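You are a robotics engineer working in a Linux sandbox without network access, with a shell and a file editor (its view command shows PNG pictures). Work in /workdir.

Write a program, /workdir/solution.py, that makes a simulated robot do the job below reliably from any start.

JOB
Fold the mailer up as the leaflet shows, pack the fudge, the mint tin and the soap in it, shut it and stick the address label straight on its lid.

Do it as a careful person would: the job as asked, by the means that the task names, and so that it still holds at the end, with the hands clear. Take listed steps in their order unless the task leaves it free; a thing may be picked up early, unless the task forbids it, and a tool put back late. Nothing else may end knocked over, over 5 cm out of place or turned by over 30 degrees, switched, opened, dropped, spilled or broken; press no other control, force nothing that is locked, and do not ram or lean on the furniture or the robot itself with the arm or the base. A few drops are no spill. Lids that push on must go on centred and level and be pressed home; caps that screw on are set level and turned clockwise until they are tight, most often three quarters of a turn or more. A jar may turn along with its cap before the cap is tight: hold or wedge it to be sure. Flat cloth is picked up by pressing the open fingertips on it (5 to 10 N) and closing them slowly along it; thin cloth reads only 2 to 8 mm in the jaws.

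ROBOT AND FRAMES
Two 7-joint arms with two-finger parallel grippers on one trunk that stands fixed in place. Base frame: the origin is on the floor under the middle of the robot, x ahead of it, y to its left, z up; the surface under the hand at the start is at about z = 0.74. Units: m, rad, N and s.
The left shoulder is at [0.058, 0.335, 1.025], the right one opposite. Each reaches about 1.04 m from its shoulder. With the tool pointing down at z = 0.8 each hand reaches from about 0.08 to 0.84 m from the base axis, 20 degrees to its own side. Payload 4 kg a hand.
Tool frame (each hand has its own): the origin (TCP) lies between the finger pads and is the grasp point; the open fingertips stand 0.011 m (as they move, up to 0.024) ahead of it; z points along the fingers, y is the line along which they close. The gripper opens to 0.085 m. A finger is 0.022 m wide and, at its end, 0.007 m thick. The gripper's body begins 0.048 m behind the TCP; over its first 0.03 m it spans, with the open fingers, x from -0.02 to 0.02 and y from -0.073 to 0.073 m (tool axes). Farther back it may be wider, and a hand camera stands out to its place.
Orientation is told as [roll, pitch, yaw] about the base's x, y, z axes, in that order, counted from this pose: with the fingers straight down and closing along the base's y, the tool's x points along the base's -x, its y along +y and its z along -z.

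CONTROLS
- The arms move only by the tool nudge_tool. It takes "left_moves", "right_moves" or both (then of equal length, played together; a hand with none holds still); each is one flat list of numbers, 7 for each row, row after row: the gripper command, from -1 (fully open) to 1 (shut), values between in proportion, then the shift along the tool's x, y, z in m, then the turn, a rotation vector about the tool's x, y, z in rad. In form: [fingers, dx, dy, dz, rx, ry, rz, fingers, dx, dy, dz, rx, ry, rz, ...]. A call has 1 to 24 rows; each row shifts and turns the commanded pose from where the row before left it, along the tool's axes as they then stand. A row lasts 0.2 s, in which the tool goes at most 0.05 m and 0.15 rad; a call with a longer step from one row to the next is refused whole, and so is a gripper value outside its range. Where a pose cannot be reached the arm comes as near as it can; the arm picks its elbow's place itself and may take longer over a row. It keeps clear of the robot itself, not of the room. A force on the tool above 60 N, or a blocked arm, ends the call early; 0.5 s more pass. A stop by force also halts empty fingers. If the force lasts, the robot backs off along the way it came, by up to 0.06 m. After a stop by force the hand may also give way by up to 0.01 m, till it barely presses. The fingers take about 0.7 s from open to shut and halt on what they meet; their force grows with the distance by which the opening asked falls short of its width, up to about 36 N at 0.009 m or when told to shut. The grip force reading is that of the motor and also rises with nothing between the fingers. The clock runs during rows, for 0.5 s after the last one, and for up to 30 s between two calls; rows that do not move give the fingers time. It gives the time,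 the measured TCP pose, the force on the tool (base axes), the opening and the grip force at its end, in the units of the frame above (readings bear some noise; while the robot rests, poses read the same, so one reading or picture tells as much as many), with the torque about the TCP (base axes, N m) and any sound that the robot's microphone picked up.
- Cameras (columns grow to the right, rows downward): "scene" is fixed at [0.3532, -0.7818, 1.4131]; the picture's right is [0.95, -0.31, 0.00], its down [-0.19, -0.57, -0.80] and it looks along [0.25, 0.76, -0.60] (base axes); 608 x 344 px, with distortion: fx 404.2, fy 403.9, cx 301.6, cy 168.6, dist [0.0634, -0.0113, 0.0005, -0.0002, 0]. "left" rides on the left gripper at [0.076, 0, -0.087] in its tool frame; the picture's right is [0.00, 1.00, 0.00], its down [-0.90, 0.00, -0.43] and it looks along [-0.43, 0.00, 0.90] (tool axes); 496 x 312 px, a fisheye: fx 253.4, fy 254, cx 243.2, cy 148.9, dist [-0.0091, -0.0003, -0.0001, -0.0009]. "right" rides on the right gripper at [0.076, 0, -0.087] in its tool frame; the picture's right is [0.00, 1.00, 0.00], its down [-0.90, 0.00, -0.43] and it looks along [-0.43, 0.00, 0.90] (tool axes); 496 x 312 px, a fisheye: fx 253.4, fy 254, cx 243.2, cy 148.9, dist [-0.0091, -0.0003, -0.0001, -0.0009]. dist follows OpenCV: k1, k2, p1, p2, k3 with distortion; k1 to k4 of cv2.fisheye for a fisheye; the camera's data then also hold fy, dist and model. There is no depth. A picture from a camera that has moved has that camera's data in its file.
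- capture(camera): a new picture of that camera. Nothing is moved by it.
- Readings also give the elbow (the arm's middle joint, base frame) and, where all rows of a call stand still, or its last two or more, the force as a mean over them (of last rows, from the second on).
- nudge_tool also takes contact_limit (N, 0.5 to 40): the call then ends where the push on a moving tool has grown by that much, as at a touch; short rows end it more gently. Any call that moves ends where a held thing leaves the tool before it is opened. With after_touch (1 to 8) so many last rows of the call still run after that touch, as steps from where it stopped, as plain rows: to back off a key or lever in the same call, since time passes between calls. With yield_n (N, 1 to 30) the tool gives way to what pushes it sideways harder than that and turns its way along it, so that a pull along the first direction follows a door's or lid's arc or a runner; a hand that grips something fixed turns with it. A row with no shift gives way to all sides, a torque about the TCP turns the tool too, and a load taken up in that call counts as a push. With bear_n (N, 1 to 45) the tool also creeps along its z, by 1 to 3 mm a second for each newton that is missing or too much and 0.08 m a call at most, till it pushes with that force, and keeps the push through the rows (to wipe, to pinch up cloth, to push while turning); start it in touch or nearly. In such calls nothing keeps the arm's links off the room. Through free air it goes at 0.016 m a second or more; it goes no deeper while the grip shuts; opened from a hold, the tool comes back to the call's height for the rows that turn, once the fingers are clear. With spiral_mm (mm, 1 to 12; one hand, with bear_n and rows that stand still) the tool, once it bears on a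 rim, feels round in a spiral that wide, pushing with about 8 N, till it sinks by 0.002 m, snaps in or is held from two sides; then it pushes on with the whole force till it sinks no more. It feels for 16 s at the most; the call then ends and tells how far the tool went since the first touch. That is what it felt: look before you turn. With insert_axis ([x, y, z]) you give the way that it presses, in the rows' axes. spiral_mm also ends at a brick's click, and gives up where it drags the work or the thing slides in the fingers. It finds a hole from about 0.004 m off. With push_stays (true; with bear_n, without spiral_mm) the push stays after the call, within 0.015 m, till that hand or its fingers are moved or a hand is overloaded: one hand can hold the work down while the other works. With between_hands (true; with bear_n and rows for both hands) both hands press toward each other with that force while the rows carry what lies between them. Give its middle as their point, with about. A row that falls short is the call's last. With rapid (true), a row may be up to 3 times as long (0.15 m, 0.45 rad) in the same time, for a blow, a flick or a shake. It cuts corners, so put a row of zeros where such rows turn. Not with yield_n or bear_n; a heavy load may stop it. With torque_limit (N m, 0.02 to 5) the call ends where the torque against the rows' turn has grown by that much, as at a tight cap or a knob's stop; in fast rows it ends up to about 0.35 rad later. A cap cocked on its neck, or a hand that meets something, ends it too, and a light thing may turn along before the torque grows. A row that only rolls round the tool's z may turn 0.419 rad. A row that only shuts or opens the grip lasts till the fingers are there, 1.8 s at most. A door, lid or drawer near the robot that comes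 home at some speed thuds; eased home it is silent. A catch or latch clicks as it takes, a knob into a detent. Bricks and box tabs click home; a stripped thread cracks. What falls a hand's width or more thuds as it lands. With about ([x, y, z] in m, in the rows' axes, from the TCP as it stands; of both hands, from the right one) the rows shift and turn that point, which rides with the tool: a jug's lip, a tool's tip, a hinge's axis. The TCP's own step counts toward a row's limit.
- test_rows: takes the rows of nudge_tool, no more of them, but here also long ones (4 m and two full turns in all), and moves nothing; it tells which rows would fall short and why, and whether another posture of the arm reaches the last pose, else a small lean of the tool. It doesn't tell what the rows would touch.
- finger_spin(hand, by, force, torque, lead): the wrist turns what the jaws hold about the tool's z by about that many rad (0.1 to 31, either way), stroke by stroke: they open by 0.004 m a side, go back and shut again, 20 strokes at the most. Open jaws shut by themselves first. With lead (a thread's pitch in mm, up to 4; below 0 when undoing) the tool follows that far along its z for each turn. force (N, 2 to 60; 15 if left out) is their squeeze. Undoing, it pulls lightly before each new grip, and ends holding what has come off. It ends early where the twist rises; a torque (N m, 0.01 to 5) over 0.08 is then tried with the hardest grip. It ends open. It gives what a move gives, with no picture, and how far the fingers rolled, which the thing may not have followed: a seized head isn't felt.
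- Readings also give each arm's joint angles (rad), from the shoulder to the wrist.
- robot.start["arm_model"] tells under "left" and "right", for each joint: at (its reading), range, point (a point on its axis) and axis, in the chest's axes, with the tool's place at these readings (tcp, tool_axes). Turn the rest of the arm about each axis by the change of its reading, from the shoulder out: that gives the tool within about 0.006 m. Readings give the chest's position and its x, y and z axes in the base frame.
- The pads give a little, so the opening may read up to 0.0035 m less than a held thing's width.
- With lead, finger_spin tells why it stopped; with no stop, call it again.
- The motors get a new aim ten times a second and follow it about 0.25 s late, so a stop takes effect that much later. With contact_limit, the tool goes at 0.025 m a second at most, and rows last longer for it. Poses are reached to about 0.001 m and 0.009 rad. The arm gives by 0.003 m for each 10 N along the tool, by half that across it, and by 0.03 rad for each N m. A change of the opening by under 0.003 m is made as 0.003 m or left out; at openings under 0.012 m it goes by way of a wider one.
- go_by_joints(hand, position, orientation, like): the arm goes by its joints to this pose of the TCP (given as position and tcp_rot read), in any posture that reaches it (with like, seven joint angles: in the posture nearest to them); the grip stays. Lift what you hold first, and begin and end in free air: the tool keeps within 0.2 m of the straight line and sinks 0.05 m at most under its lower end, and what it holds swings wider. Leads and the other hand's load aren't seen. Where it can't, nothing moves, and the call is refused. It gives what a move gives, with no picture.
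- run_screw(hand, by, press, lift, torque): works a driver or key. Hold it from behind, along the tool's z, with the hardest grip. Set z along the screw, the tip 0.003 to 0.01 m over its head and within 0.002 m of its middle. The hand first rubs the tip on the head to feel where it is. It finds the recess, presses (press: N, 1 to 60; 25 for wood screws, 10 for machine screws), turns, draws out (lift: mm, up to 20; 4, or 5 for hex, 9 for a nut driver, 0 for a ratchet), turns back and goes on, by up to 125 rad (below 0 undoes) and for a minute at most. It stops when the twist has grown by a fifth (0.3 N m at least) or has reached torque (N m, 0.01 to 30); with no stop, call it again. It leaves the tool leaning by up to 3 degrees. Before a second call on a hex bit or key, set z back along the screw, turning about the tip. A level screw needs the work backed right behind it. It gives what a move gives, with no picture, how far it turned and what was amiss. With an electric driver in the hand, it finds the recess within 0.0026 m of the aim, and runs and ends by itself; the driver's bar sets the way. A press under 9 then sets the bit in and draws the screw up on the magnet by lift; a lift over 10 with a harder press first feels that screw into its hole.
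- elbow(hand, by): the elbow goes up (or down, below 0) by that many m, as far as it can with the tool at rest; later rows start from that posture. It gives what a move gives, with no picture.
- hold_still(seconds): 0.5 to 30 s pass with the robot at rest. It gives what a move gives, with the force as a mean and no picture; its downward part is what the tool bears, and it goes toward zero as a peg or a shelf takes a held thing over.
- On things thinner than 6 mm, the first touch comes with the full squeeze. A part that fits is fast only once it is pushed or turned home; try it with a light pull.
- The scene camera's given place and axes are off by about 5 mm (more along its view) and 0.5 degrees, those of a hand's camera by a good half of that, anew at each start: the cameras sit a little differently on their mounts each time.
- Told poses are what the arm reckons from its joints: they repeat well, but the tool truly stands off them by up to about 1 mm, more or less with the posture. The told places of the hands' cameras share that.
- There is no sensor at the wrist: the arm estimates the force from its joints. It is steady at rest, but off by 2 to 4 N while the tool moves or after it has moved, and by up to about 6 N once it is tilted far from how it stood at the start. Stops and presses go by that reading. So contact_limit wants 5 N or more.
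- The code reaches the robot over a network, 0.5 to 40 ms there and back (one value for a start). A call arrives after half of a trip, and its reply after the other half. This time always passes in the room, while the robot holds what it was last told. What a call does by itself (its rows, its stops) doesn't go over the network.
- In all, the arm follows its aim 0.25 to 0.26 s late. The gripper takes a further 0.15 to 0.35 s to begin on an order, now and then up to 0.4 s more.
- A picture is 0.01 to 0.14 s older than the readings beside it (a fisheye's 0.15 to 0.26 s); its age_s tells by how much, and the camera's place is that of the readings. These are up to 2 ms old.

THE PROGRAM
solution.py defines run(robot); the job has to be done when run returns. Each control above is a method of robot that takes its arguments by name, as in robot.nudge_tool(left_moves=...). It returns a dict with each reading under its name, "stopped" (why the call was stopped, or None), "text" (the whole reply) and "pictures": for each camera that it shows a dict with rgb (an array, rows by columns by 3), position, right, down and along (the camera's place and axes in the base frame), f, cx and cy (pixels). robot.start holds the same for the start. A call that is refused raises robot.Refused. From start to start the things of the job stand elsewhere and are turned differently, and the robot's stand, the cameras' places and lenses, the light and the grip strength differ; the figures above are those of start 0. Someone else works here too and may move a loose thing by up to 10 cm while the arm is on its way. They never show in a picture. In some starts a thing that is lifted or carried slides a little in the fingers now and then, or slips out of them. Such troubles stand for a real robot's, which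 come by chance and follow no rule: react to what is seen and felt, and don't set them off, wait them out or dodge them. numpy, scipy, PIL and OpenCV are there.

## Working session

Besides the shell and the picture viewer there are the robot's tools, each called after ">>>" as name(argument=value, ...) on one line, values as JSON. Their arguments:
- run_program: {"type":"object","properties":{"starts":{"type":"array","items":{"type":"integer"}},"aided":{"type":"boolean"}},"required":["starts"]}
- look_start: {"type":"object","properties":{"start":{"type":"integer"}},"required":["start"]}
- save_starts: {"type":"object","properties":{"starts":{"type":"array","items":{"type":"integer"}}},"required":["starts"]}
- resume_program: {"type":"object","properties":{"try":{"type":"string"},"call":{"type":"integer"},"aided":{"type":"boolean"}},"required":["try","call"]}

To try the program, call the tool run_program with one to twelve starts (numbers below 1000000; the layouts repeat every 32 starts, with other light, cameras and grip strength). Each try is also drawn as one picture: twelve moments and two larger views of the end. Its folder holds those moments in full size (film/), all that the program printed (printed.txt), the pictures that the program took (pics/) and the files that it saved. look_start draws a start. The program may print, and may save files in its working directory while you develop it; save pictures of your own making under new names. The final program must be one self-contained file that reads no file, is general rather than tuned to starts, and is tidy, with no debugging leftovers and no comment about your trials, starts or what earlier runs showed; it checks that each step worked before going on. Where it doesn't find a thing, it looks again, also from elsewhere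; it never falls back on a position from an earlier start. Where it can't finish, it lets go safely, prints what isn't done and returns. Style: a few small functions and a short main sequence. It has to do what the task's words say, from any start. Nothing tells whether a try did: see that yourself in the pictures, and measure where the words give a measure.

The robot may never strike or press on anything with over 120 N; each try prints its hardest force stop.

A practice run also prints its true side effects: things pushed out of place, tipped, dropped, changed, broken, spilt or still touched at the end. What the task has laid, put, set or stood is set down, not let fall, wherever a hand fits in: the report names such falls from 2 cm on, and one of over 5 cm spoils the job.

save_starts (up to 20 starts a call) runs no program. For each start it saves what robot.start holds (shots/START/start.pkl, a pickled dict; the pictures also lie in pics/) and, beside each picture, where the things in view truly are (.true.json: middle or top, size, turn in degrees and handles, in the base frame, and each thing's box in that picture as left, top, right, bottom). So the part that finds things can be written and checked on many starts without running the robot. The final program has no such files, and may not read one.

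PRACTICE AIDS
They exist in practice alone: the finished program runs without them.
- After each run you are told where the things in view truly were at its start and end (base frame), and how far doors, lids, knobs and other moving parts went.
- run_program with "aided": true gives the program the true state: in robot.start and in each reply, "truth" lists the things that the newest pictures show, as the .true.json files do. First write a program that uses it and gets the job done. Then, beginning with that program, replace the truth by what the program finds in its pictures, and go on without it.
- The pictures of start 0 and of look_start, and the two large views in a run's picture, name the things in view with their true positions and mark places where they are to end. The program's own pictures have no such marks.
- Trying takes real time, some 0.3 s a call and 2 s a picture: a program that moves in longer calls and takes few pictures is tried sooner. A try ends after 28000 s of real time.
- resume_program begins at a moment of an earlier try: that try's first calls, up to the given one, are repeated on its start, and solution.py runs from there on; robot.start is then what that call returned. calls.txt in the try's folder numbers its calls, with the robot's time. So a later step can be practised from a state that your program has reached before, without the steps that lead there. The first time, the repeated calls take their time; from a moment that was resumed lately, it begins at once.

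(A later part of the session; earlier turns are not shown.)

```bash
cd /workdir && ls && wc -l src/* && cat src/1_geo.py
```

```text
base.py
clear.py
col.py
dev.py
e1.py
e10.py
e2.py
e3.py
e4.py
e5.py
e6.py
e7.py
e8.py
e9.py
e_label1_full.py
e_label2.py
e_pack.py
ed.py
ev.py
ev2.py
hook.py
lg
lg2
log.txt
map32.py
mg.py
mk
mk2
mock.py
mock2.py
model.py
mv
mv0.py
off.py
outline.py
pics
rl.py
runs
sh2.py
sheet.py
shots
shots.pkl
solution.py
src
src_055
src_056
src_062
src_064
src_078
st1.py
start0
t1.py
t10.py
t11.py
t12.py
t13.py
t14.py
t15.py
t16.py
t17.py
t18.py
t19.py
t2.py
t20.py
t3.py
t4.py
t5.py
t6.py
t7.py
t8.py
t9.py
v
view.py
x1.py
x2.py
  139 src/1_geo.py
  156 src/2_see.py
  172 src/3_arms.py
  202 src/4_lay.py
  239 src/5_fold.py
   43 src/6_pack.py
   98 src/7_shut.py
  110 src/8_label.py
   31 src/9_main.py
 1190 total
"""Fold a mailer, pack three goods in it, shut it and label it.

Poses are 4 x 4 matrices, lengths are in m and angles in degrees. The mailer's frame lies on the
table under the middle of its base: X to its right, Y to its back, z up. A hand and the side of the
mailer that it works on are both told by a sign: LEFT or RIGHT.
"""
import contextlib
import functools
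import re

import cv2
import numpy as np
from numpy.linalg import inv, norm
from scipy.ndimage import map_coordinates
from scipy.spatial.transform import Rotation

LEFT, RIGHT, FRONT, BACK = -1, 1, -1, 1
HANDS = {LEFT: 'left', RIGHT: 'right'}
TABLE = 0.74
CARD = 0.0025
GOODS = {'mint tin': (0.080, 0.048), 'soap': (0.074, 0.046), 'fudge': (0.110, 0.054)}
GOODS_HEIGHT = 0.016
LABEL, FEEDER_HEIGHT = (0.076, 0.100), 0.0758


class Failed(Exception):
    """A step of the job could not be done."""


class Slipped(Failed):
    """What a hand carried has left its fingers."""


# ---------------------------------------------------------------- geometry

def sin(a):
    return np.sin(np.radians(a))


def cos(a):
    return np.cos(np.radians(a))


def frame(rotation=np.eye(3), place=(0, 0, 0)):
    pose = np.eye(4)
    pose[:3, :3], pose[:3, 3] = rotation, place
    return pose


def shift(x=0, y=0, z=0):
    return frame(place=(x, y, z))


def turn(axis, a):
    return frame(cv2.Rodrigues(np.radians(a) * np.eye(3)['xyz'.index(axis)])[0])


def fold(a):
    return turn('y', -a)


def point(pose, x=0, y=0, z=0):
    return (pose @ [x, y, z, 1])[:3]


def on_table(x, y, yaw=-90, **_):
    """A frame on the table. At -90 degrees its Y points away from the robot."""
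    return shift(x, y, TABLE) @ turn('z', yaw)


def twist(a, b):
    return Rotation.from_matrix(a[:3, :3].T @ b[:3, :3]).as_rotvec()


def blend(a, b, t):
    return frame(a[:3, :3] @ cv2.Rodrigues(t * twist(a, b))[0], point(a) + t * (point(b) - point(a)))


def wrap(a, low=-180, period=360):
    return (a - low) % period + low


# ---------------------------------------------------------------- the things' shapes

def wall_hinge(end):
    return shift(0, end * 0.059, CARD / 2) @ turn('z', end * 90)


def side_hinge(side):
    return shift(side * 0.0983, 0, CARD / 2) @ turn('z', 90 - side * 90)


def ear_hinge(side, end, wall):
    return wall_hinge(end) @ fold(wall) @ shift(0, -side * end * 0.095) @ turn('z', -side * end * 90)


def plates(name, state):
    """A thing as plates (frame, outline in mm, thickness); state holds the mailer's crease angles."""
    def strip(length, half, start=0):
        return (start, -half), (length, -half), (length, half), (start, half)

    def crease(*key):
        return fold(state.get(key, 0))

    if name != 'mailer':
        size, z, thick = (LABEL, FEEDER_HEIGHT, 0) if name == 'label' else (GOODS[name], GOODS_HEIGHT / 2, GOODS_HEIGHT)
        return [(shift(z=z + state.get('z', 0)), strip(500 * size[0], 500 * size[1], -500 * size[0]), thick)]
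    ear = (0, 2), (49, 2.5), (53, 6), (53, 50.5), (29, 64.5), (0, 66)
    wing = (0, 2.5), (9, 4.5), (22, 10.5), (35, 20.5), (46, 33), (59, 52), (59, 87), (0, 108)
    flap = (0, -81.5), (42, -81.5), (56, -75.5), (62, -61.5), (62, 61.5), (56, 75.5), (42, 81.5), (0, 81.5)
    lid = wall_hinge(BACK) @ crease('wall', BACK) @ shift(0.069) @ crease('lid')
    parts = [(shift(z=CARD / 2), strip(98.3, 59, -98.3)), (lid, strip(114.7, 87)),
             (lid @ shift(0.1147) @ crease('flap'), flap)]
    for s in (-1, 1):
        outer = side_hinge(s) @ crease('outer', s)
        top = outer @ shift(0.069) @ crease('top', s)
        parts += [(wall_hinge(s) @ crease('wall', s), strip(68.5 + s / 2, 95)), (outer, strip(69, 59)),
                  (top, strip(6.9, 55.5)), (top @ shift(0.0069) @ crease('inner', s), strip(65.3, 53)),
                  (lid @ shift(0, -s * 0.087) @ turn('z', -s * 90) @ crease('wing', s), [(x, s * y) for x, y in wing])]
        parts += [(ear_hinge(s, end, state.get(('wall', end), 0)) @ crease('ear', s, end),
                   [(x, s * end * y) for x, y in ear]) for end in (FRONT, BACK)]
    return [(pose, outline, CARD) for pose, outline in parts]


@functools.lru_cache(None)
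def rim(outline, thick):
    """Points along a plate's edge, on both faces."""
    corners = np.array(outline) / 1000
    edge = np.vstack([np.linspace(a, b, int(norm(b - a) / 0.004) + 1, endpoint=False)
                      for a, b in zip(corners, np.roll(corners, -1, 0))])
    return np.array([(x, y, z, 1) for z in (-thick / 2, thick / 2) for x, y in edge])


def rims(name, state):
    """The edge points of all of a thing's plates in the base frame, and where each plate's points end."""
    place = on_table(state['x'], state['y'], state['yaw'])
    each = [rim(tuple(outline), thick) @ (place @ pose)[:3].T for pose, outline, thick in plates(name, state)]
    return np.vstack(each), np.cumsum([len(points) for points in each])[:-1]
```

```bash
cd /workdir && cat src/2_see.py src/3_arms.py
```

```text
# ---------------------------------------------------------------- seeing

ZOOM = 2
# Ranges of hue and saturation and the least brightness, in a picture balanced so that the table is grey.
COLOURS = {'table': [((0, 360), (0, 0.13), 0.3), ((180, 240), (0, 0.45), 0.25)],
           'mailer': [((36, 55), (0.62, 1), 0.5), ((12, 40), (0.86, 1), 0.15), ((39.5, 62), (0.47, 1), 1.3)],
           'mint tin': [((70, 155), (0.2, 1), 0.2), ((50, 70), (0.18, 0.42), 1.2)],
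           'soap': [((248, 350), (0.19, 1), 0.25)],
           'fudge': [((-10, 15), (0.45, 1), 0.25)],
           'label': [((0, 60), (0.1, 0.45), 1.45)]}


def distance_to(mask):
    return cv2.distanceTransform(np.uint8(~mask), cv2.DIST_L2, 5)


def blobs(mask):
    """The mask's connected patches, largest first."""
    _, labels, stats, _ = cv2.connectedComponentsWithStats(np.uint8(mask), connectivity=4)
    return [labels == i + 1 for i in np.argsort(-stats[1:, cv2.CC_STAT_AREA])[:12]]


class View:
    """A hand camera's picture. mounts holds how far each camera sits off its told place."""

    def __init__(self, hand, picture, mounts):
        self.hand, self.picture, self.mounts = hand, picture, mounts
        self.told = frame(np.array([picture[k] for k in ('right', 'down', 'along')]).T, picture['position'])
        rgb = cv2.resize(cv2.GaussianBlur(np.float32(picture['rgb']), (0, 0), 0.6), None, fx=ZOOM, fy=ZOOM)
        r, g, b = cv2.split(rgb)
        blue = (b > np.maximum(1.08 * r, g)) & (b > 40) & (b < 2.5 * r)
        table = np.median(rgb[blue], 0) if blue.any() else 150
        self.hue, self.sat, self.light = cv2.split(cv2.cvtColor(rgb / table, cv2.COLOR_RGB2HSV))

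    def mask(self, name):
        return np.any([(wrap(self.hue, hue[0]) <= hue[1]) & (sat[0] <= self.sat) & (self.sat <= sat[1]) & (self.light > light)
                       for hue, sat, light in COLOURS[name]], 0)

    def sides(self, name):
        """+1 where the picture shows the thing, -1 where it shows what lies behind it, 0 where it can't tell."""
        thing, behind = self.mask(name), True
        if name != 'label':
            tint, reach = self.sat * self.light, np.ones((9, 9))
            peak = cv2.dilate(tint * thing, reach)
            thing, behind = thing | (peak > 0) & (tint > peak / 2), cv2.dilate(np.uint8(self.mask('table')), reach)
        return np.where(cv2.morphologyEx(np.uint8(thing), cv2.MORPH_CLOSE, np.ones((5, 5))), 1, -np.int8(behind))

    def pixels(self, points, trial=()):
        mounts = {**self.mounts, **dict(trial)}
        off = np.array([mounts.get((kind, self.hand, i), 0.0) for kind in ('offset', 'tilt') for i in range(3)])
        camera = self.told @ frame(cv2.Rodrigues(np.radians(off[3:]))[0], off[:3])
        x, y, z = ((points - point(camera)) @ camera[:3, :3]).T
        p, r = self.picture, np.hypot(x, y) + 1e-9
        angle = np.minimum(np.arctan2(r, z), 1.4)
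        scale = angle * np.polyval([*p['dist'][::-1], 1], angle ** 2) / r
        return (np.stack([p['f'] * x * scale + p['cx'], p['fy'] * y * scale + p['cy']], 1) + 0.5) * ZOOM - 0.5

    def sample(self, image, points, trial=(), order=0):
        return map_coordinates(image, self.pixels(points, trial).T[::-1], order=order)

    def draw(self, points, ends, trial=()):
        image = np.zeros(self.hue.shape, np.uint8)
        for plate in np.split(np.int32(np.round(self.pixels(points, trial) * 16)), ends):
            cv2.fillConvexPoly(image, cv2.convexHull(plate), 1, shift=4)
        return image


def coverage(views, name):
    """A function that tells how well the thing, in a given state, covers its colour and nothing else."""
    sides = [np.float32(view.sides(name)) for view in views]

    def score(state):
        shape = rims(name, state)
        return sum(cv2.sumElems(cv2.copyTo(side, view.draw(*shape)))[0] for view, side in zip(views, sides))
    return score


def fit(views, name, state, spread):
    """Lay the thing's outline on its outline in the views. spread tells how unsure each free value is.

    The new state's agreement is the share of the visible outline that matches."""
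    keys, scale = list(spread), np.array(list(spread.values()))
    start, x = np.array([state.get(key, 0) for key in keys]), np.zeros(len(keys) + len(views))
    sides = [view.sides(name) for view in views]
    near = [(distance_to(side > 0), distance_to(side < 0)) for side in sides]
    fields = [cv2.GaussianBlur(a - b, (0, 0), 1) / ZOOM for a, b in near]
    visible = [distance_to((side == 0) & (a + b > 6 * ZOOM)) > abs(a - b) for side, (a, b) in zip(sides, near)]

    def trial(x):
        return {**state, **dict(zip(keys, start + x[:len(keys)] * scale))}

    def misses(x, chosen):
        points = rims(name, trial(x))[0]
        return np.concatenate([view.sample(field, points[on], trial(x), 1) + 0.3 * swell
                               for view, field, on, swell in zip(views, fields, chosen, x[len(keys):])])

    for slack in (8, 5, 3, 2, 1.5, 1, 0.7, 0.7, 0.7):
        points, ends = rims(name, trial(x))
        inner = [cv2.erode(cv2.dilate(view.draw(points, ends, trial(x)), np.ones((7, 7))), np.ones((9, 9)))
                 for view in views]
        chosen = [view.sample(seen & (core == 0), points, trial(x)) for view, seen, core in zip(views, visible, inner)]
        miss = misses(x, chosen)
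        if len(miss) < 20:
            return {**state, 'agreement': 0}
        slope = np.array([(misses(x + 0.02 * unit, chosen) - miss) / 0.02 for unit in np.eye(len(x))])
        weighted = slope * 0.2 / (1 + (miss / slack) ** 2) ** 2
        x -= np.linalg.solve(weighted @ slope.T + np.eye(len(x)), weighted @ miss + x)
    return {**trial(x), 'agreement': np.mean(abs(miss) < 3)}


GRID = np.mgrid[0.2:1.2:0.004, -0.8:0.9:0.004].transpose(1, 2, 0)
PLACE = {'x': 0.02, 'y': 0.02, 'yaw': 5}


def from_above(views, name, z=0):
    """Which cells of GRID, at this height over the table, show the thing's colour in any of the views."""
    cells = np.c_[GRID.reshape(-1, 2), np.full(GRID.size // 2, TABLE + z)]
    return np.any([view.sample(view.mask(name), cells) for view in views], 0).reshape(GRID.shape[:2])


def table_top(views):
    """The cells of GRID where the table is seen."""
    blue = from_above(views, 'table')
    return blue & np.any(blobs(cv2.medianBlur(np.uint8(blue | from_above(views, 'mailer')), 9))[:1], 0)


def track(views, name, state, creases=()):
    """The state near this one, with new angles for these creases, that fits the views best."""
    score, expected, steps = coverage(views, name), state, np.linspace(-1, 1, 15)
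    moves = {'x': 0.03 * steps, 'y': 0.03 * steps, 'yaw': np.r_[10 * steps, 84 * steps if name in GOODS else []]}
    for key in [*moves, *creases] * 2:
        now, doubt = (state[key], 0) if key in moves else (expected.get(key, 0), 8)
        values = now + moves[key] if key in moves else [now, *range(0, 126, 5)]
        state = max(({**state, key: v} for v in values), key=lambda s: score(s) - doubt * abs(s[key] - now))
    return fit(views, name, state, {**PLACE, **dict.fromkeys(creases, 8)})


def best(states, least=0.82):
    """The state that agrees best with its views, or None if none agrees well enough."""
    log('   best', [round(float(s['agreement']), 2) for s in states if s]) if not any(s and s['agreement'] > 0.9 for s in states) else 0  # DEV
    return max((s for s in states if s and s['agreement'] > least), key=lambda s: s['agreement'], default=None)


def find(views, name, state=()):
    """Find a thing anywhere on the table. None if it isn't seen."""
    table, found = GRID[table_top(views)], []
    z, most = {'mailer': (0, 1e5), 'label': (FEEDER_HEIGHT, 700)}.get(name, (GOODS_HEIGHT, 800))
    for blob in blobs(cv2.medianBlur(np.uint8(from_above(views, name, z)), 5))[:1 if name == 'mailer' else None]:
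        middle = GRID[blob].mean(0)
        if 60 < blob.sum() < most and np.all((table < middle).any(0) & (table > middle).any(0)):
            places = {yaw: point(on_table(*middle, yaw), 0, -0.05 * (name == 'mailer')) for yaw in range(-180, 180, 6)}
            guess = max((dict(state, x=p[0], y=p[1], yaw=yaw) for yaw, p in places.items()), key=coverage(views, name))
            found.append(track(views, name, guess))
    return best(found)


# ---------------------------------------------------------------- moving

OPEN, SHUT = 0.085, 0.0
DOWN = turn('y', 180)
SHOULDER = np.array([0.058, 0.335, 1.025])
POSTURE = [-0.3, 0.4, -0.7, 1.3, 0.3, 1.6, 2.6]


def tip_ahead(opening):
    """How far the fingertips stand ahead of the TCP."""
    return np.sqrt(0.0575 ** 2 - (opening / 2 - 0.0057) ** 2) - 0.033


def tip(x=0, y=0, z=0, spin=0, lean_x=0, lean_y=0, opening=SHUT):
    """The tool's pose with the fingertips at x, y, z and the wrist leaning toward X and Y.

    With no spin the fingers close along X and the camera is on the -Y side."""
    return (shift(x, y, z) @ turn('x', -lean_y) @ turn('y', lean_x) @ turn('z', spin + 90) @ DOWN
            @ shift(z=-tip_ahead(opening)))


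def back(pose, by):
    return pose @ shift(z=-by)


def up(pose, by):
    return shift(z=by) @ pose


def spun(pose, by):
    return frame((turn('z', by) @ pose)[:3, :3], point(pose))


def spin_of(hand, pose):
    """The pose's spin, within the range of this hand's wrist."""
    return -hand * wrap(-hand * np.degrees(np.arctan2(-pose[1, 0] - pose[0, 1], pose[1, 1] - pose[0, 0])), -70)


def path(hand, start, goal, step):
    """Poses from start to goal, at most step m apart, that spin the wrist the way round that it can go."""
    by = spin_of(hand, goal) - spin_of(hand, start)
    if abs(by) > 100:
        halfway = spun(blend(start, spun(goal, -by), 0.5), by / 2)
        return path(hand, start, halfway, step) + path(hand, halfway, goal, step)
    count = int(np.ceil(max(1, norm(point(goal) - point(start)) / step, norm(twist(start, goal)) / min(0.145, 8 * step))))
    return [blend(start, goal, (i + 1) / count) for i in range(count)]


def stretch(hand, pose):
    """How far the wrist is from the shoulder at this pose."""
    return norm(point(pose, z=-0.3095) - SHOULDER * [1, -hand, 1])


def leaning(hand, pose):
    """The pose with the wrist leaning toward the shoulder, about the fingertips, as far as the reach needs."""
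    pivot = point(pose, z=0.022)
    out = (pivot - SHOULDER * [1, -hand, 1]) * [1, 1, 0]
    tilt = np.cross(out, [0, 0, 1]) / norm(out) * max(stretch(hand, pose) - 0.69, 0) / 0.32
    return frame(cv2.Rodrigues(tilt)[0], pivot) @ shift(*-pivot) @ pose


def overview(hand, x=0.3):
    return on_table(0.43, 0.03) @ tip(hand * x, 0, 0.46, lean_y=-5)


class Bot:
    """The robot, with what it was last told and what it knows of the mailer."""

    def __init__(self, robot):
        self.robot, self.reading, self.heard = robot, robot.start, ''
        self.aim = {hand: self.pose(hand) for hand in HANDS}
        self.opening = dict.fromkeys(HANDS, OPEN)
        self.mounts, self.mailer = {}, {}
        self.taken = {}  # for a hand that carries something, the pose at which it took it

    @property
    def box(self):
        return on_table(self.mailer['x'], self.mailer['y'], self.mailer['yaw'])

    def note(self, reading):
        self.reading = reading
        self.heard += ' '.join(re.findall(r'heard:.*', reading['text']))

    def read(self, hand, what):
        return self.reading[f'{HANDS[hand]}_{what}']

    def pose(self, hand):
        return frame(Rotation.from_euler('xyz', self.read(hand, 'tcp_rot')).as_matrix(), self.read(hand, 'position')) @ DOWN

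    def rows(self, hand, way, step):
        """Cut a way of poses and openings into (opening, pose) rows."""
        rows = [(self.opening[hand], self.aim[hand])]
        for goal in way:
            opening, last = rows[-1]
            rows += [(goal, last)] if np.isscalar(goal) else [(opening, pose) for pose in path(hand, last, goal, step)]
        return rows[1:]

    def play(self, rows):
        """Send as many rows as a call takes. Returns how many are done."""
        count, moves = min(24, max(map(len, rows.values()))), {}
        for hand, own in rows.items():
            moves[HANDS[hand] + '_moves'] = numbers = []
            for i in range(count):
                self.opening[hand], goal = own[i] if i < len(own) else (self.opening[hand], self.aim[hand])
                row = np.round([*point(inv(self.aim[hand]) @ goal), *twist(self.aim[hand], goal)], 4)
                numbers += [float(1 - 2 * self.opening[hand] / OPEN), *row.tolist()]
                self.aim[hand] = self.aim[hand] @ frame(cv2.Rodrigues(row[3:])[0], row[:3])
        self.note(self.robot.nudge_tool(**moves))
        text, stopped = self.reading['text'], self.reading['stopped']
        self.aim.update({hand: self.pose(hand) for hand in rows if stopped or f'{HANDS[hand]} hand out of reach' in text})
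        if any(float(by) > 0.015 for by in re.findall(r'short by ([\d.]+) m', text)):
            raise Failed('a pose is out of reach')
        if stopped and 'left the tool' not in stopped:
            raise Failed(stopped)
        if stopped and self.taken:
            self.taken = {}
            raise Slipped(stopped)
        return int((re.findall(r'stopped in row (\d+)', text) or [count])[0]) - 1 if stopped else count

    def move(self, ways, step=0.04):
        """Move the hands together, each along its way of poses and openings, by step m in a row."""
        todo = {hand: self.rows(hand, way, step) for hand, way in ways.items()}
        while todo:
            done = self.play(todo)
            todo = {hand: [(rows[done][0], pose) for pose in path(hand, self.aim[hand], rows[done][1], 1.05 * step)]
                    + rows[done + 1:] for hand, rows in todo.items() if rows[done:]}

    def go(self, hand, *way, step=0.04):
        self.move({hand: way}, step)

    def wait(self, seconds):
        self.note(self.robot.hold_still(seconds=seconds))

    def views(self, *hands):
        """Pictures from hands that rest in free air, where their aims can be put right, too."""
        self.wait(0.5)
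        self.aim.update({hand: blend(self.aim[hand], self.pose(hand), 0.4) for hand in hands or HANDS})
        return [View(hand, self.robot.capture(camera=HANDS[hand])['pictures'][HANDS[hand]], self.mounts)
                for hand in hands or HANDS]

    def home(self, hand):
        """Go high over the table, with the elbow out and the wrist's whole turn ahead."""
        if np.abs(np.subtract(self.read(hand, 'joint angles'), POSTURE))[[0, 2, 6]].max() < 1.4:
            return self.go(hand, overview(hand))
        angles = Rotation.from_matrix((overview(hand) @ DOWN)[:3, :3]).as_euler('xyz')
        self.reading = self.robot.go_by_joints(hand=HANDS[hand], position=point(overview(hand)).tolist(),
                                               orientation=angles.tolist(), like=POSTURE)
        self.wait(0.5)
        self.aim[hand] = self.pose(hand)

    def perch(self, hand):
        """Where a hand waits beside the mailer, with its camera on it."""
        return on_table(self.mailer['x'], self.mailer['y']) @ tip(hand * 0.25, -0.02, 0.25, 0, hand * 28)

    def park(self, *hands):
        self.move({hand: [self.perch(hand)] for hand in hands or HANDS})

    def look(self, *creases, hands=tuple(HANDS)):
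        """Measure where the mailer is, and the angles of these creases."""
        for height in (0, 0.08):
            self.move({hand: [up(self.perch(hand), height)] for hand in hands})
            views = self.views(*hands)
            state = track(views, 'mailer', self.mailer, creases)
            if state['agreement'] < 0.92:
                again = [track(views, 'mailer', s, creases) for s in (state, find(views, 'mailer', self.mailer)) if s]
                state = best([state, *again], 0.7)
            if state:
                self.mailer = state
                return views
        raise Failed('the mailer is not seen')
```

```bash
cd /workdir && cat src/4_lay.py src/5_fold.py
```

```text
# ---------------------------------------------------------------- laying the work out

PACKING_PLACE = on_table(0.53, 0.02)
MIDDLE, RADIUS = shift(y=0.05), 0.275  # of the circle round the flat blank
GRIPS = {name: tip(z=0.0055, lean_y=12 if name == 'fudge' else -18, opening=GOODS[name][1]) for name in GOODS}


def locate(bot, name, hand):
    """Look for a thing from above, then from other places."""
    for y in (0.3, 0.42, 0.16):
        bot.go(hand, overview(hand, y))
        found = find(bot.views(hand), name)
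        if found:
            return found
    raise Failed(f'the {name} is not seen')


def calibrate(bot):
    """See the flat blank from several sides, to learn its place and how the cameras sit on the hands."""
    mounts = {(kind, hand, i): spread for kind, spread in (('offset', 0.003), ('tilt', 0.4))
              for hand in HANDS for i in range(3)}
    for _ in range(3):
        bot.move({hand: [OPEN, overview(hand)] for hand in HANDS})
        views = bot.views()
        bot.mailer = find(views, 'mailer') or locate(bot, 'mailer', LEFT)
        middle = on_table(*point(bot.box @ MIDDLE)[:2])
        tour = {h: [middle @ tip(h * 0.2, -0.06, 0.2, 0, h * 20), middle @ tip(h * 0.2, 0, 0.24, -h * 90, h * 35),
                    middle @ tip(h * 0.14, 0, 0.22, -h * 180, h * 10, -20)] for h in HANDS}
        for stop in range(3):
            bot.move({hand: [tour[hand][stop]] for hand in HANDS})
            views += bot.views()
        bot.move({hand: [tour[hand][1], overview(hand)] for hand in HANDS})
        state = fit(views, 'mailer', bot.mailer, {**PLACE, **mounts})
        log('   calibrate', state['agreement'], np.array([state[k] * (1000 if k[0] == 'offset' else 1) for k in mounts]))  # DEV
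        if state['agreement'] > 0.85:
            bot.mounts.update({key: state.pop(key) for key in mounts})
            bot.mailer = state
            return views
    raise Failed('the blank could not be measured')


def plan(bot, views):
    """Choose where the mailer is worked on: clear of the table's edge, the leaflet and the feeder."""
    label = find(views[1:2], 'label') or locate(bot, 'label', RIGHT)
    label['yaw'] = wrap(label['yaw'], -180, 180)
    feeder = max(point(on_table(**label), x, y)[1] for x in (-0.06, 0.06) for y in (-0.026, 0.092))
    y = max(0.03, feeder + 0.375)
    top = table_top(views)
    bot.edge, bot.end = np.percentile(GRID[top, 0], 0.5), np.percentile(GRID[top, 1], 99.5)
    behind = (GRID[..., 0] > bot.edge + 0.3) & (abs(GRID[..., 1] - y) < 0.2) & ~top & ~from_above(views, 'mailer')
    leaflet = GRID[blobs(cv2.morphologyEx(np.uint8(behind), cv2.MORPH_OPEN, np.ones((4, 4))))[0]]
    room = np.min(leaflet[:, 0] - np.sqrt(RADIUS ** 2 - (leaflet[:, 1] - y) ** 2)) - 0.055
    yaw = -91.5 + 50 * y
    bot.flat_place, bot.far_place, bot.place = (
        on_table(x, y, yaw) for x in (min(max(0.49, bot.edge + 0.07), room), max(0.57, bot.edge + 0.115), 0.515))
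    log('   plan', np.array([bot.edge, bot.end, room, feeder, y]) * 1000)  # DEV


def leeway(bot, spots):
    """How far spots on the table lie from where the blank and the left hand will pass."""
    beside = spots[:, 1] - point(PACKING_PLACE)[1] - 0.19
    if ('top', RIGHT) in bot.mailer:
        return beside
    way = np.linspace(point(bot.box @ MIDDLE), point(bot.flat_place @ MIDDLE), 10)[:, None, :2]
    return np.min([norm(spots - way, axis=2).min(0) - RADIUS, norm(spots - point(bot.place, -0.28)[:2], axis=1) - 0.06,
                   beside], 0)


def grip(name, state):
    """The left hand's pose for the grip with which one of the goods is packed. None if it is out of reach."""
    for spin in sorted(wrap(state['yaw'] + half, -5) for half in (0, 180)):
        pose = on_table(state['x'], state['y'], spin - 90) @ GRIPS[name]
        if spin < 250 and 0.27 < stretch(LEFT, pose) < 0.715:
            return pose
    return None


def far_grip(name, state):
    """The pose for a grip that reaches farther. None if it would lean so that one finger passes over the good."""
    place = on_table(state['x'], state['y'], wrap(state['yaw'], 10, 180) - 90)
    pose = leaning(LEFT, place @ tip(z=0.0065, opening=GOODS[name][1]))
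    return pose if abs(pose[2, 1]) < sin(7) else None


def rake(bot, name, state):
    """Draw one of the goods a little toward the shoulder, with the fingertips behind it."""
    x, y, _ = point(on_table(**state)) - SHOULDER
    outward = on_table(state['x'], state['y'], np.degrees(np.arctan2(y, x)) - 90)
    behind = np.max((rims(name, state)[0] - point(outward)) @ outward[:3, 1]) + 0.025
    above, start, end = (leaning(LEFT, outward @ tip(0, y, z, 180, opening=0.03))
                         for y, z in ((behind, 0.07), (behind, 0.01), (-0.015, 0.008)))
    bot.go(LEFT, 0.03, above, above, start)
    bot.go(LEFT, end, step=0.015)
    bot.go(LEFT, above)


def squeeze(bot, name):
    """Shut the fingers on a good. They feel their way to the fudge's carton, which jaws that are held up would crush."""
    width = GOODS[name][1]
    for short in np.arange(0.0007 if name == 'fudge' else 0.002, 0.0032, 0.00015):
        bot.go(LEFT, width + 0.004, width - short)
        log('   squeeze', name, short * 1000, bot.read(LEFT, 'grip_force'))  # DEV
        if bot.read(LEFT, 'grip_force') > 1.25:
            return True
    return False


def pick(bot, name, choose):
    """Take one of the goods with the left hand and lift it just over the others. Returns where it lay."""
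    for _ in range(4):
        state = locate(bot, name, LEFT)
        for height in (0.12, 0.035):
            pose = choose(name, state) if state else None
            if pose is not None:
                bot.go(LEFT, GOODS[name][1] + 0.018, up(pose, height))
                state = best([track(bot.views(LEFT), name, state)], 0.45)
        pose = choose(name, state) if state else None
        if pose is not None:
            bot.go(LEFT, up(pose, 0.025))
            bot.go(LEFT, pose, step=0.01)
            if squeeze(bot, name):
                bot.taken = {LEFT: pose}
                bot.go(LEFT, up(pose, 0.019), step=0.01)
                return state
            bot.go(LEFT, GOODS[name][1] + 0.018, up(pose, 0.1))
    raise Slipped(f'the {name} could not be taken')


def set_down(bot, pose, opening):
    bot.go(LEFT, pose, step=0.008)
    bot.taken = {}
    bot.go(LEFT, opening)


def put_aside(bot, name, others):
    """Move one of the goods to the nearest spot that is out of the way and within reach."""
    spots = GRID[::3, ::3].reshape(-1, 2)
    reach = norm(spots - SHOULDER[:2], axis=1)
    slack = np.min([leeway(bot, spots) - 0.01, spots[:, 0] - bot.edge, bot.end - spots[:, 1], reach - 0.3, 0.72 - reach]
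                   + [norm(spots - [s['x'], s['y']], axis=1) - norm(GOODS[n]) / 2 - 0.02 for n, s in others.items()], 0)
    free = spots[slack > norm(GOODS[name]) / 2]
    if not len(free):
        raise Failed(f'there is no room for the {name}')
    with contextlib.suppress(Slipped):
        state = pick(bot, name, far_grip)
        x, y = min(free, key=lambda p: (grip(name, dict(state, x=p[0], y=p[1])) is None, norm(p - [state['x'], state['y']])))
        there = shift(x - state['x'], y - state['y']) @ bot.taken[LEFT]
        bot.go(LEFT, up(there, 0.019), step=0.025)
        set_down(bot, there, GOODS[name][1] + 0.018)
    bot.go(LEFT, up(bot.aim[LEFT], 0.1))


def make_room(bot, names):
    """See to it that these goods lie out of the way and within reach."""
    for _ in range(10):
        bot.go(LEFT, overview(LEFT))
        views = bot.views(LEFT)
        goods = {name: find(views, name) or locate(bot, name, LEFT) for name in names}
        log('   goods', goods)  # DEV
        amiss = [name for name, state in goods.items()
                 if grip(name, state) is None or leeway(bot, rims(name, state)[0][:, :2]).min() < 0]
        if not amiss:
            return
        name = max(amiss, key=lambda name: goods[name]['y'])
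        state = goods.pop(name)
        if far_grip(name, state) is None:
            rake(bot, name, state)
        else:
            put_aside(bot, name, goods)
    raise Failed('the goods are in the way')


def slide(bot, goal, *creases):
    """Slide and turn the mailer to a place, under a fingertip of each hand."""
    for _ in range(14):
        now, to = bot.box @ MIDDLE, goal @ MIDDLE
        angle = np.degrees(twist(now, to)[2])
        if norm(point(bot.box) - point(goal)) < 0.012 and abs(angle) < 3:
            return
        angle = 0 if norm(point(now) - point(to)) > 0.04 and abs(angle) > 10 else np.clip(1.6 * angle, -70, 70)
        to = frame((now @ turn('z', angle))[:3, :3], point(to))
        across = on_table(*point(bot.box, 0, 0.005)[:2], -90 - angle / 2)
        tips = {h: on_table(*point(across, h * 0.12)[:2]) @ tip(0, 0, 2 * CARD, 0, h * 15, -12) for h in HANDS}
        bot.move({hand: [SHUT, back(tips[hand], 0.12), back(tips[hand], 0.01)] for hand in HANDS})
        bot.move({hand: [up(tips[hand], -0.003)] for hand in HANDS}, step=0.005)
        count = int(2 + abs(angle) / 8)
        bot.move({hand: [shift(*point(blend(now, to, t) @ inv(now) @ across, hand * 0.12) - point(across, hand * 0.12))
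                         @ bot.aim[hand] for t in np.linspace(0, 1.08, count)[1:]] for hand in HANDS}, step=0.025)
        bot.move({hand: [back(bot.aim[hand], 0.12)] for hand in HANDS})
        bot.look(*creases)
    raise Failed('the mailer does not slide into place')


def lay_out(bot):
    for hand in HANDS:
        bot.home(hand)
    plan(bot, calibrate(bot))
    make_room(bot, GOODS)
    mark('room')  # DEV
    bot.look()
    slide(bot, bot.flat_place)

# ---------------------------------------------------------------- folding the tray

SET = 8  # seconds for which a crease is held bent past its angle, since card springs back
PRESS = 47  # N with which tabs are pressed home
WALLS = ('wall', FRONT), ('wall', BACK)
EARS = [('ear', side, end) for side in HANDS for end in (FRONT, BACK)]


def hold(bot, hand, pose, opening, push=0.012):
    """Press on the card that the fingertips touch at this pose."""
    bot.go(hand, opening, up(pose, 0.1), up(pose, 0.012))
    bot.go(hand, up(pose, -push), step=0.006)


def let_go(bot, hand):
    """Open, if shut on card, and draw the hand back along its fingers."""
    if 0.001 < bot.read(hand, 'opening') < 0.025:
        bot.go(hand, 0.04)
    bot.go(hand, back(bot.aim[hand], 0.1))


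def lift_edge(bot, hand, hinge, along, length, spin):
    """Feel for the table beside a flat panel, then bend the panel up by rubbing the fingertip up its edge."""
    def at(a, r):
        return hinge @ tip(r * cos(a) + 0.0075, along, r * sin(a) - 0.0022, spin)

    start = at(0, length + 0.008)
    bot.go(hand, SHUT, up(start, 0.1), up(start, 0.01))
    bot.go(hand, up(start, -0.003), step=0.004)
    log('   felt', (point(bot.pose(hand)) - point(start))[2] * 1000)  # DEV
    hinge = up(hinge, (point(bot.pose(hand)) - point(start))[2] - 0.001)
    arc = np.degrees(np.r_[0, 0, np.arange(0.01, length * 1.5, 0.015)] / length)
    bot.go(hand, at(0, length + 0.008), at(0, length),
           *[at(a, length - np.interp(a, [20, 70], [0.007, 0.004])) for a in (*arc, 90)])
    bot.go(hand, at(75, length), at(60, length + 0.02))


def push_over(bot, hand, at, radius, way_in, angle):
    """Get a fingertip under a lifted panel and push it over. at(d, z) is d outside the hinge and z high."""
    def arc(start, stop):
        return [at(radius * cos(a), radius * sin(a) + 0.002) for a in np.linspace(start, stop, 6)]

    bot.go(hand, up(at(*way_in[0]), 0.06), at(*way_in[0]))
    bot.go(hand, *[at(*p) for p in way_in[1:]], at(0, radius + 0.002), step=0.015)
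    bot.go(hand, *arc(100, angle))
    bot.wait(SET)
    bot.go(hand, *arc(angle - 12, 80), at(0.02, 0.11))


def lift_ear(bot, end):
    """Bend a wall's left ear up a little, as a handle."""
    box, ear = bot.box, ('ear', LEFT, end)
    way = [box @ tip(-0.22, 0, 0.2, 90), box @ tip(-0.17, end * 0.088, 0.12, 180)]
    bot.go(LEFT, SHUT, *way)
    hold(bot, RIGHT, box @ tip(0, end * 0.088, 0.0055, 0, 25), SHUT)
    lift_edge(bot, LEFT, box @ ear_hinge(LEFT, end, 0), -end * 0.029, 0.053, 0)
    bot.go(LEFT, *way[::-1])
    let_go(bot, RIGHT)
    bot.mailer[ear] = 40
    bot.look(ear)
    return bot.mailer[ear] > 25


def raise_wall(bot, end):
    """Pinch the lifted ear and swing its wall up and over."""
    def at(a):
        plate = ear_hinge(LEFT, end, a) @ fold(np.interp(a, [0, 80, 100, 147], [45, 0, -3, -18]))
        pinch = shift(0.016, -end * 0.038) @ turn('z', -end * 22) @ fold(90) @ turn('z', -end * 90)
        return back(box @ plate @ pinch, tip_ahead(SHUT))

    box, ear, now = bot.box, ('ear', LEFT, end), bot.mailer.get(('wall', end), 0)
    clear = box @ tip(-0.24, 0, 0.2, 90, -20)
    bot.go(LEFT, 0.025, clear, back(at(now), 0.06))
    bot.go(LEFT, at(now), step=0.015)
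    bot.go(LEFT, SHUT)
    bot.go(LEFT, *map(at, np.linspace(now, 146, 19)[1:]))
    bot.wait(SET)
    bot.go(LEFT, *map(at, np.linspace(134, 82, 9)))
    bot.go(LEFT, 0.04)
    bot.go(LEFT, back(at(82), 0.06), clear)
    bot.mailer.update({('wall', end): 80, ear: 5})
    bot.look(('wall', end), ear)
    return bot.mailer['wall', end] > 73


def fold_ears(bot, side):
    """Sweep the two ears of one side inward, while the other hand holds the base."""
    def at(end, a, r=0.042):
        x, y, _ = point(ear_hinge(side, end, 85) @ fold(a), r, 0, -0.009)
        heading = turn('z', -side * end * np.interp(a, [0, 150], [-15, 25]))
        spin = -side * np.interp(a, [0, 60], [20, 0]) * (end == BACK)
        return box @ shift(x, y, np.interp(a, [0, 90], [0.012, 0.02])) @ heading @ tip(0, 0, 0, spin, side * (47 + 5 * end))

    box, ears = bot.box, [('ear', side, FRONT), ('ear', side, BACK)]
    hold(bot, -side, box @ tip(0.04 if side == LEFT else -0.025, -0.005, 0.005, 0, 0, -12, 0.04), 0.04)
    for ear in ears:
        if bot.mailer.get(ear, 0) < 70:
            start = at(ear[2], -45, 0.05)
            bot.go(side, SHUT, up(back(start, 0.08), 0.04))
            bot.go(side, start, start, *[at(ear[2], a) for a in range(-20, 161, 10)])
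            bot.wait(SET)
            bot.go(side, *[at(ear[2], a) for a in range(130, 69, -20)], back(at(ear[2], 70), 0.12))
            bot.mailer[ear] = 90
    bot.park(side)
    bot.go(-side, up(bot.aim[-side], 0.12))
    bot.look(*WALLS, *ears)
    return all(bot.mailer[ear] > 70 for ear in ears)


def pull_upright(bot, end):
    """Pull a wall that leans out upright by its left ear."""
    def at(a):
        return (bot.box @ wall_hinge(end) @ fold(a - 90) @ inv(wall_hinge(end))
                @ tip(-0.095, end * 0.022, 0.04, 0, 0, -15 if end == BACK else 10))

    now = bot.mailer['wall', end]
    bot.go(LEFT, 0.04, back(at(now), 0.08), back(at(now), 0.05), back(at(now), 0.05), at(now))
    bot.go(LEFT, SHUT)
    bot.go(LEFT, *map(at, np.linspace(now, 94, 6)))
    bot.wait(1)
    bot.go(LEFT, 0.04)
    bot.go(LEFT, back(at(94), 0.08))
    bot.mailer['wall', end] = 82
    bot.look(*WALLS, *EARS)
    return bot.mailer['wall', end] > 73


def clamp(bot, side):
    """Hold the mailer by what stands on one side: its finished wall, or its two ears."""
    def at(z, y=0.008):
        return bot.box @ tip(side * 0.095, y, z, 0, 0, -25)

    bot.go(side, 0.04, at(0.13, -0.02), at(0.09, -0.01), at(0.09, -0.01), at(0.022))
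    bot.go(side, SHUT)
    bot.go(side, at(0.018), step=0.005)


def bend_inner(bot, side):
    """Crease a side's inner wall so that it stands up."""
    box, inner = bot.box, ('inner', side)
    if bot.mailer.get(inner, 0) < 25:
        lift_edge(bot, side, box @ side_hinge(side) @ shift(0.0759), 0, 0.0653, 90 * side - 90)
    push_over(bot, side, lambda d, z: box @ tip(side * (0.1817 + d), 0, z, 0, side * 15), 0.04,
              [(0.075, 0.015), (0.06, 0.015), (0.045, 0.022), (0.025, 0.036)], 170)
    bot.mailer[inner] = 90
    bot.look(*WALLS, inner, hands=[side])
    return bot.mailer[inner] > 65


def lift_outer(bot, side):
    """Lift a side's outer wall by the inner one, far enough for a finger to get under it."""
    def at(outer, inner, r=0.042):
        x, _, z = point(side_hinge(side) @ fold(outer) @ shift(0.0759) @ fold(inner), r)
        return bot.box @ tip(x, -0.01, z, 0, -side * (outer + inner - 90))

    bot.go(side, 0.05, at(0, 90, 0.092), at(0, 90, 0.092), at(0, 90))
    bot.go(side, SHUT)
    bot.go(side, *[at(a, 90 - 0.58 * a) for a in range(4, 49, 4)])
    bot.go(side, 0.045)
    bot.go(side, bot.box @ tip(side * 0.125, -0.01, 0.14))
    bot.mailer['outer', side] = 25
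    bot.look(*WALLS, ('outer', side), ('inner', side), hands=[side])
    return bot.mailer['outer', side] > 10


def roll_in(bot, side):
    """Raise the outer wall with one finger, roll the inner wall in with the other and press its tabs home."""
    def outside(x, z, opening, lean=0):
        y = np.interp(z, [0.02, 0.05], [0.012, 0]) * (lean == 0)
        return (box @ tip(side * (0.0995 + x), y, z, 0, side * lean, lean / 3 - 20, opening)
                @ shift(y=side * opening / 2))

    def under(a, opening):
        return outside(0.064 * cos(a), 0.06 * sin(a), opening, 60)

    def inside(x, z, opening=0.019):
        return box @ tip(side * x, 0.012, z, 0, -side * 4, -24, opening) @ shift(y=-side * opening / 2)

    box = bot.box
    bot.go(side, OPEN, *[outside(x, z, OPEN, 60) for x, z in ((0.14, 0.11), (0.125, 0.013), (0.11, 0.013))])
    bot.go(side, under(13, OPEN), step=0.02)
    bot.go(side, *[under(a, OPEN) for a in range(20, 61, 10)])
    bot.go(side, 0.036, *[under(60, opening) for opening in (OPEN, 0.06, 0.036)])
    bot.go(side, *[under(a, 0.036) for a in (70, 80, 90)])
    bot.go(side, *[outside(0, 0.05 + lean / 6000, 0.036, lean) for lean in range(55, -1, -5)])
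    bot.go(side, outside(0, 0.04, 0.036), outside(0, 0.022, 0.036), step=0.008)
    bot.go(side, SHUT, *[outside(0, 0.022, opening) for opening in np.linspace(0.036, 0.009, 5)])
    bot.wait(4)
    bot.go(side, 0.019, inside(0.092, 0.02))
    bot.go(side, inside(0.1, 0.02))
    bot.go(side, inside(0.1, 0.003), 0.013, step=0.004)
    for z in np.arange(0, -0.025, -0.003):
        if norm(bot.read(side, 'ft_force')) < PRESS:
            bot.go(side, inside(0.1, z))
    bot.wait(3)
    bot.go(side, inside(0.091, 0.02))
    bot.go(side, 0.04)
    bot.go(side, inside(0.075, 0.12, 0.04))
    bot.mailer.update({(crease, side): 90 for crease in ('outer', 'top', 'inner')})
    bot.look(('wall', BACK), ('outer', side), hands=[side])
    return 'click' in bot.heard and bot.mailer['outer', side] > 60


def until(step, bot, *args, tries=3):
    """Repeat a step until its own check finds it done."""
    if not any(step(bot, *args) for _ in range(tries)):
        raise Failed(f"{step.__name__.replace('_', ' ')} did not work")
    mark(step.__name__ + str(args))  # DEV


def fold_side(bot, side):
    clamp(bot, -side)
    bot.look(*WALLS, hands=[side])
    bot.heard = ''
    for step in (bend_inner, lift_outer, roll_in):
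        until(step, bot, side)
    if side == LEFT:  # pressing the other ears down draws the front and back walls in against the finished side
        bot.go(RIGHT, up(bot.aim[RIGHT], -0.018), bot.aim[RIGHT], step=0.003)
    else:
        bot.go(LEFT, up(PACKING_PLACE @ inv(bot.box) @ bot.aim[LEFT], 0.003), step=0.012)
        bot.mailer.update(x=point(PACKING_PLACE)[0], y=point(PACKING_PLACE)[1], yaw=-90)
    let_go(bot, -side)
    bot.look(*WALLS, ('outer', side))


def fold_tray(bot):
    for end, next_place in ((BACK, bot.far_place), (FRONT, bot.place)):
        until(lift_ear, bot, end)
        until(raise_wall, bot, end)
        slide(bot, next_place, *WALLS)
    for side in HANDS:
        until(fold_ears, bot, side)
    for end in (BACK, FRONT):
        until(pull_upright, bot, end)
    for side in HANDS:
        fold_side(bot, side)
        mark('side')  # DEV
```

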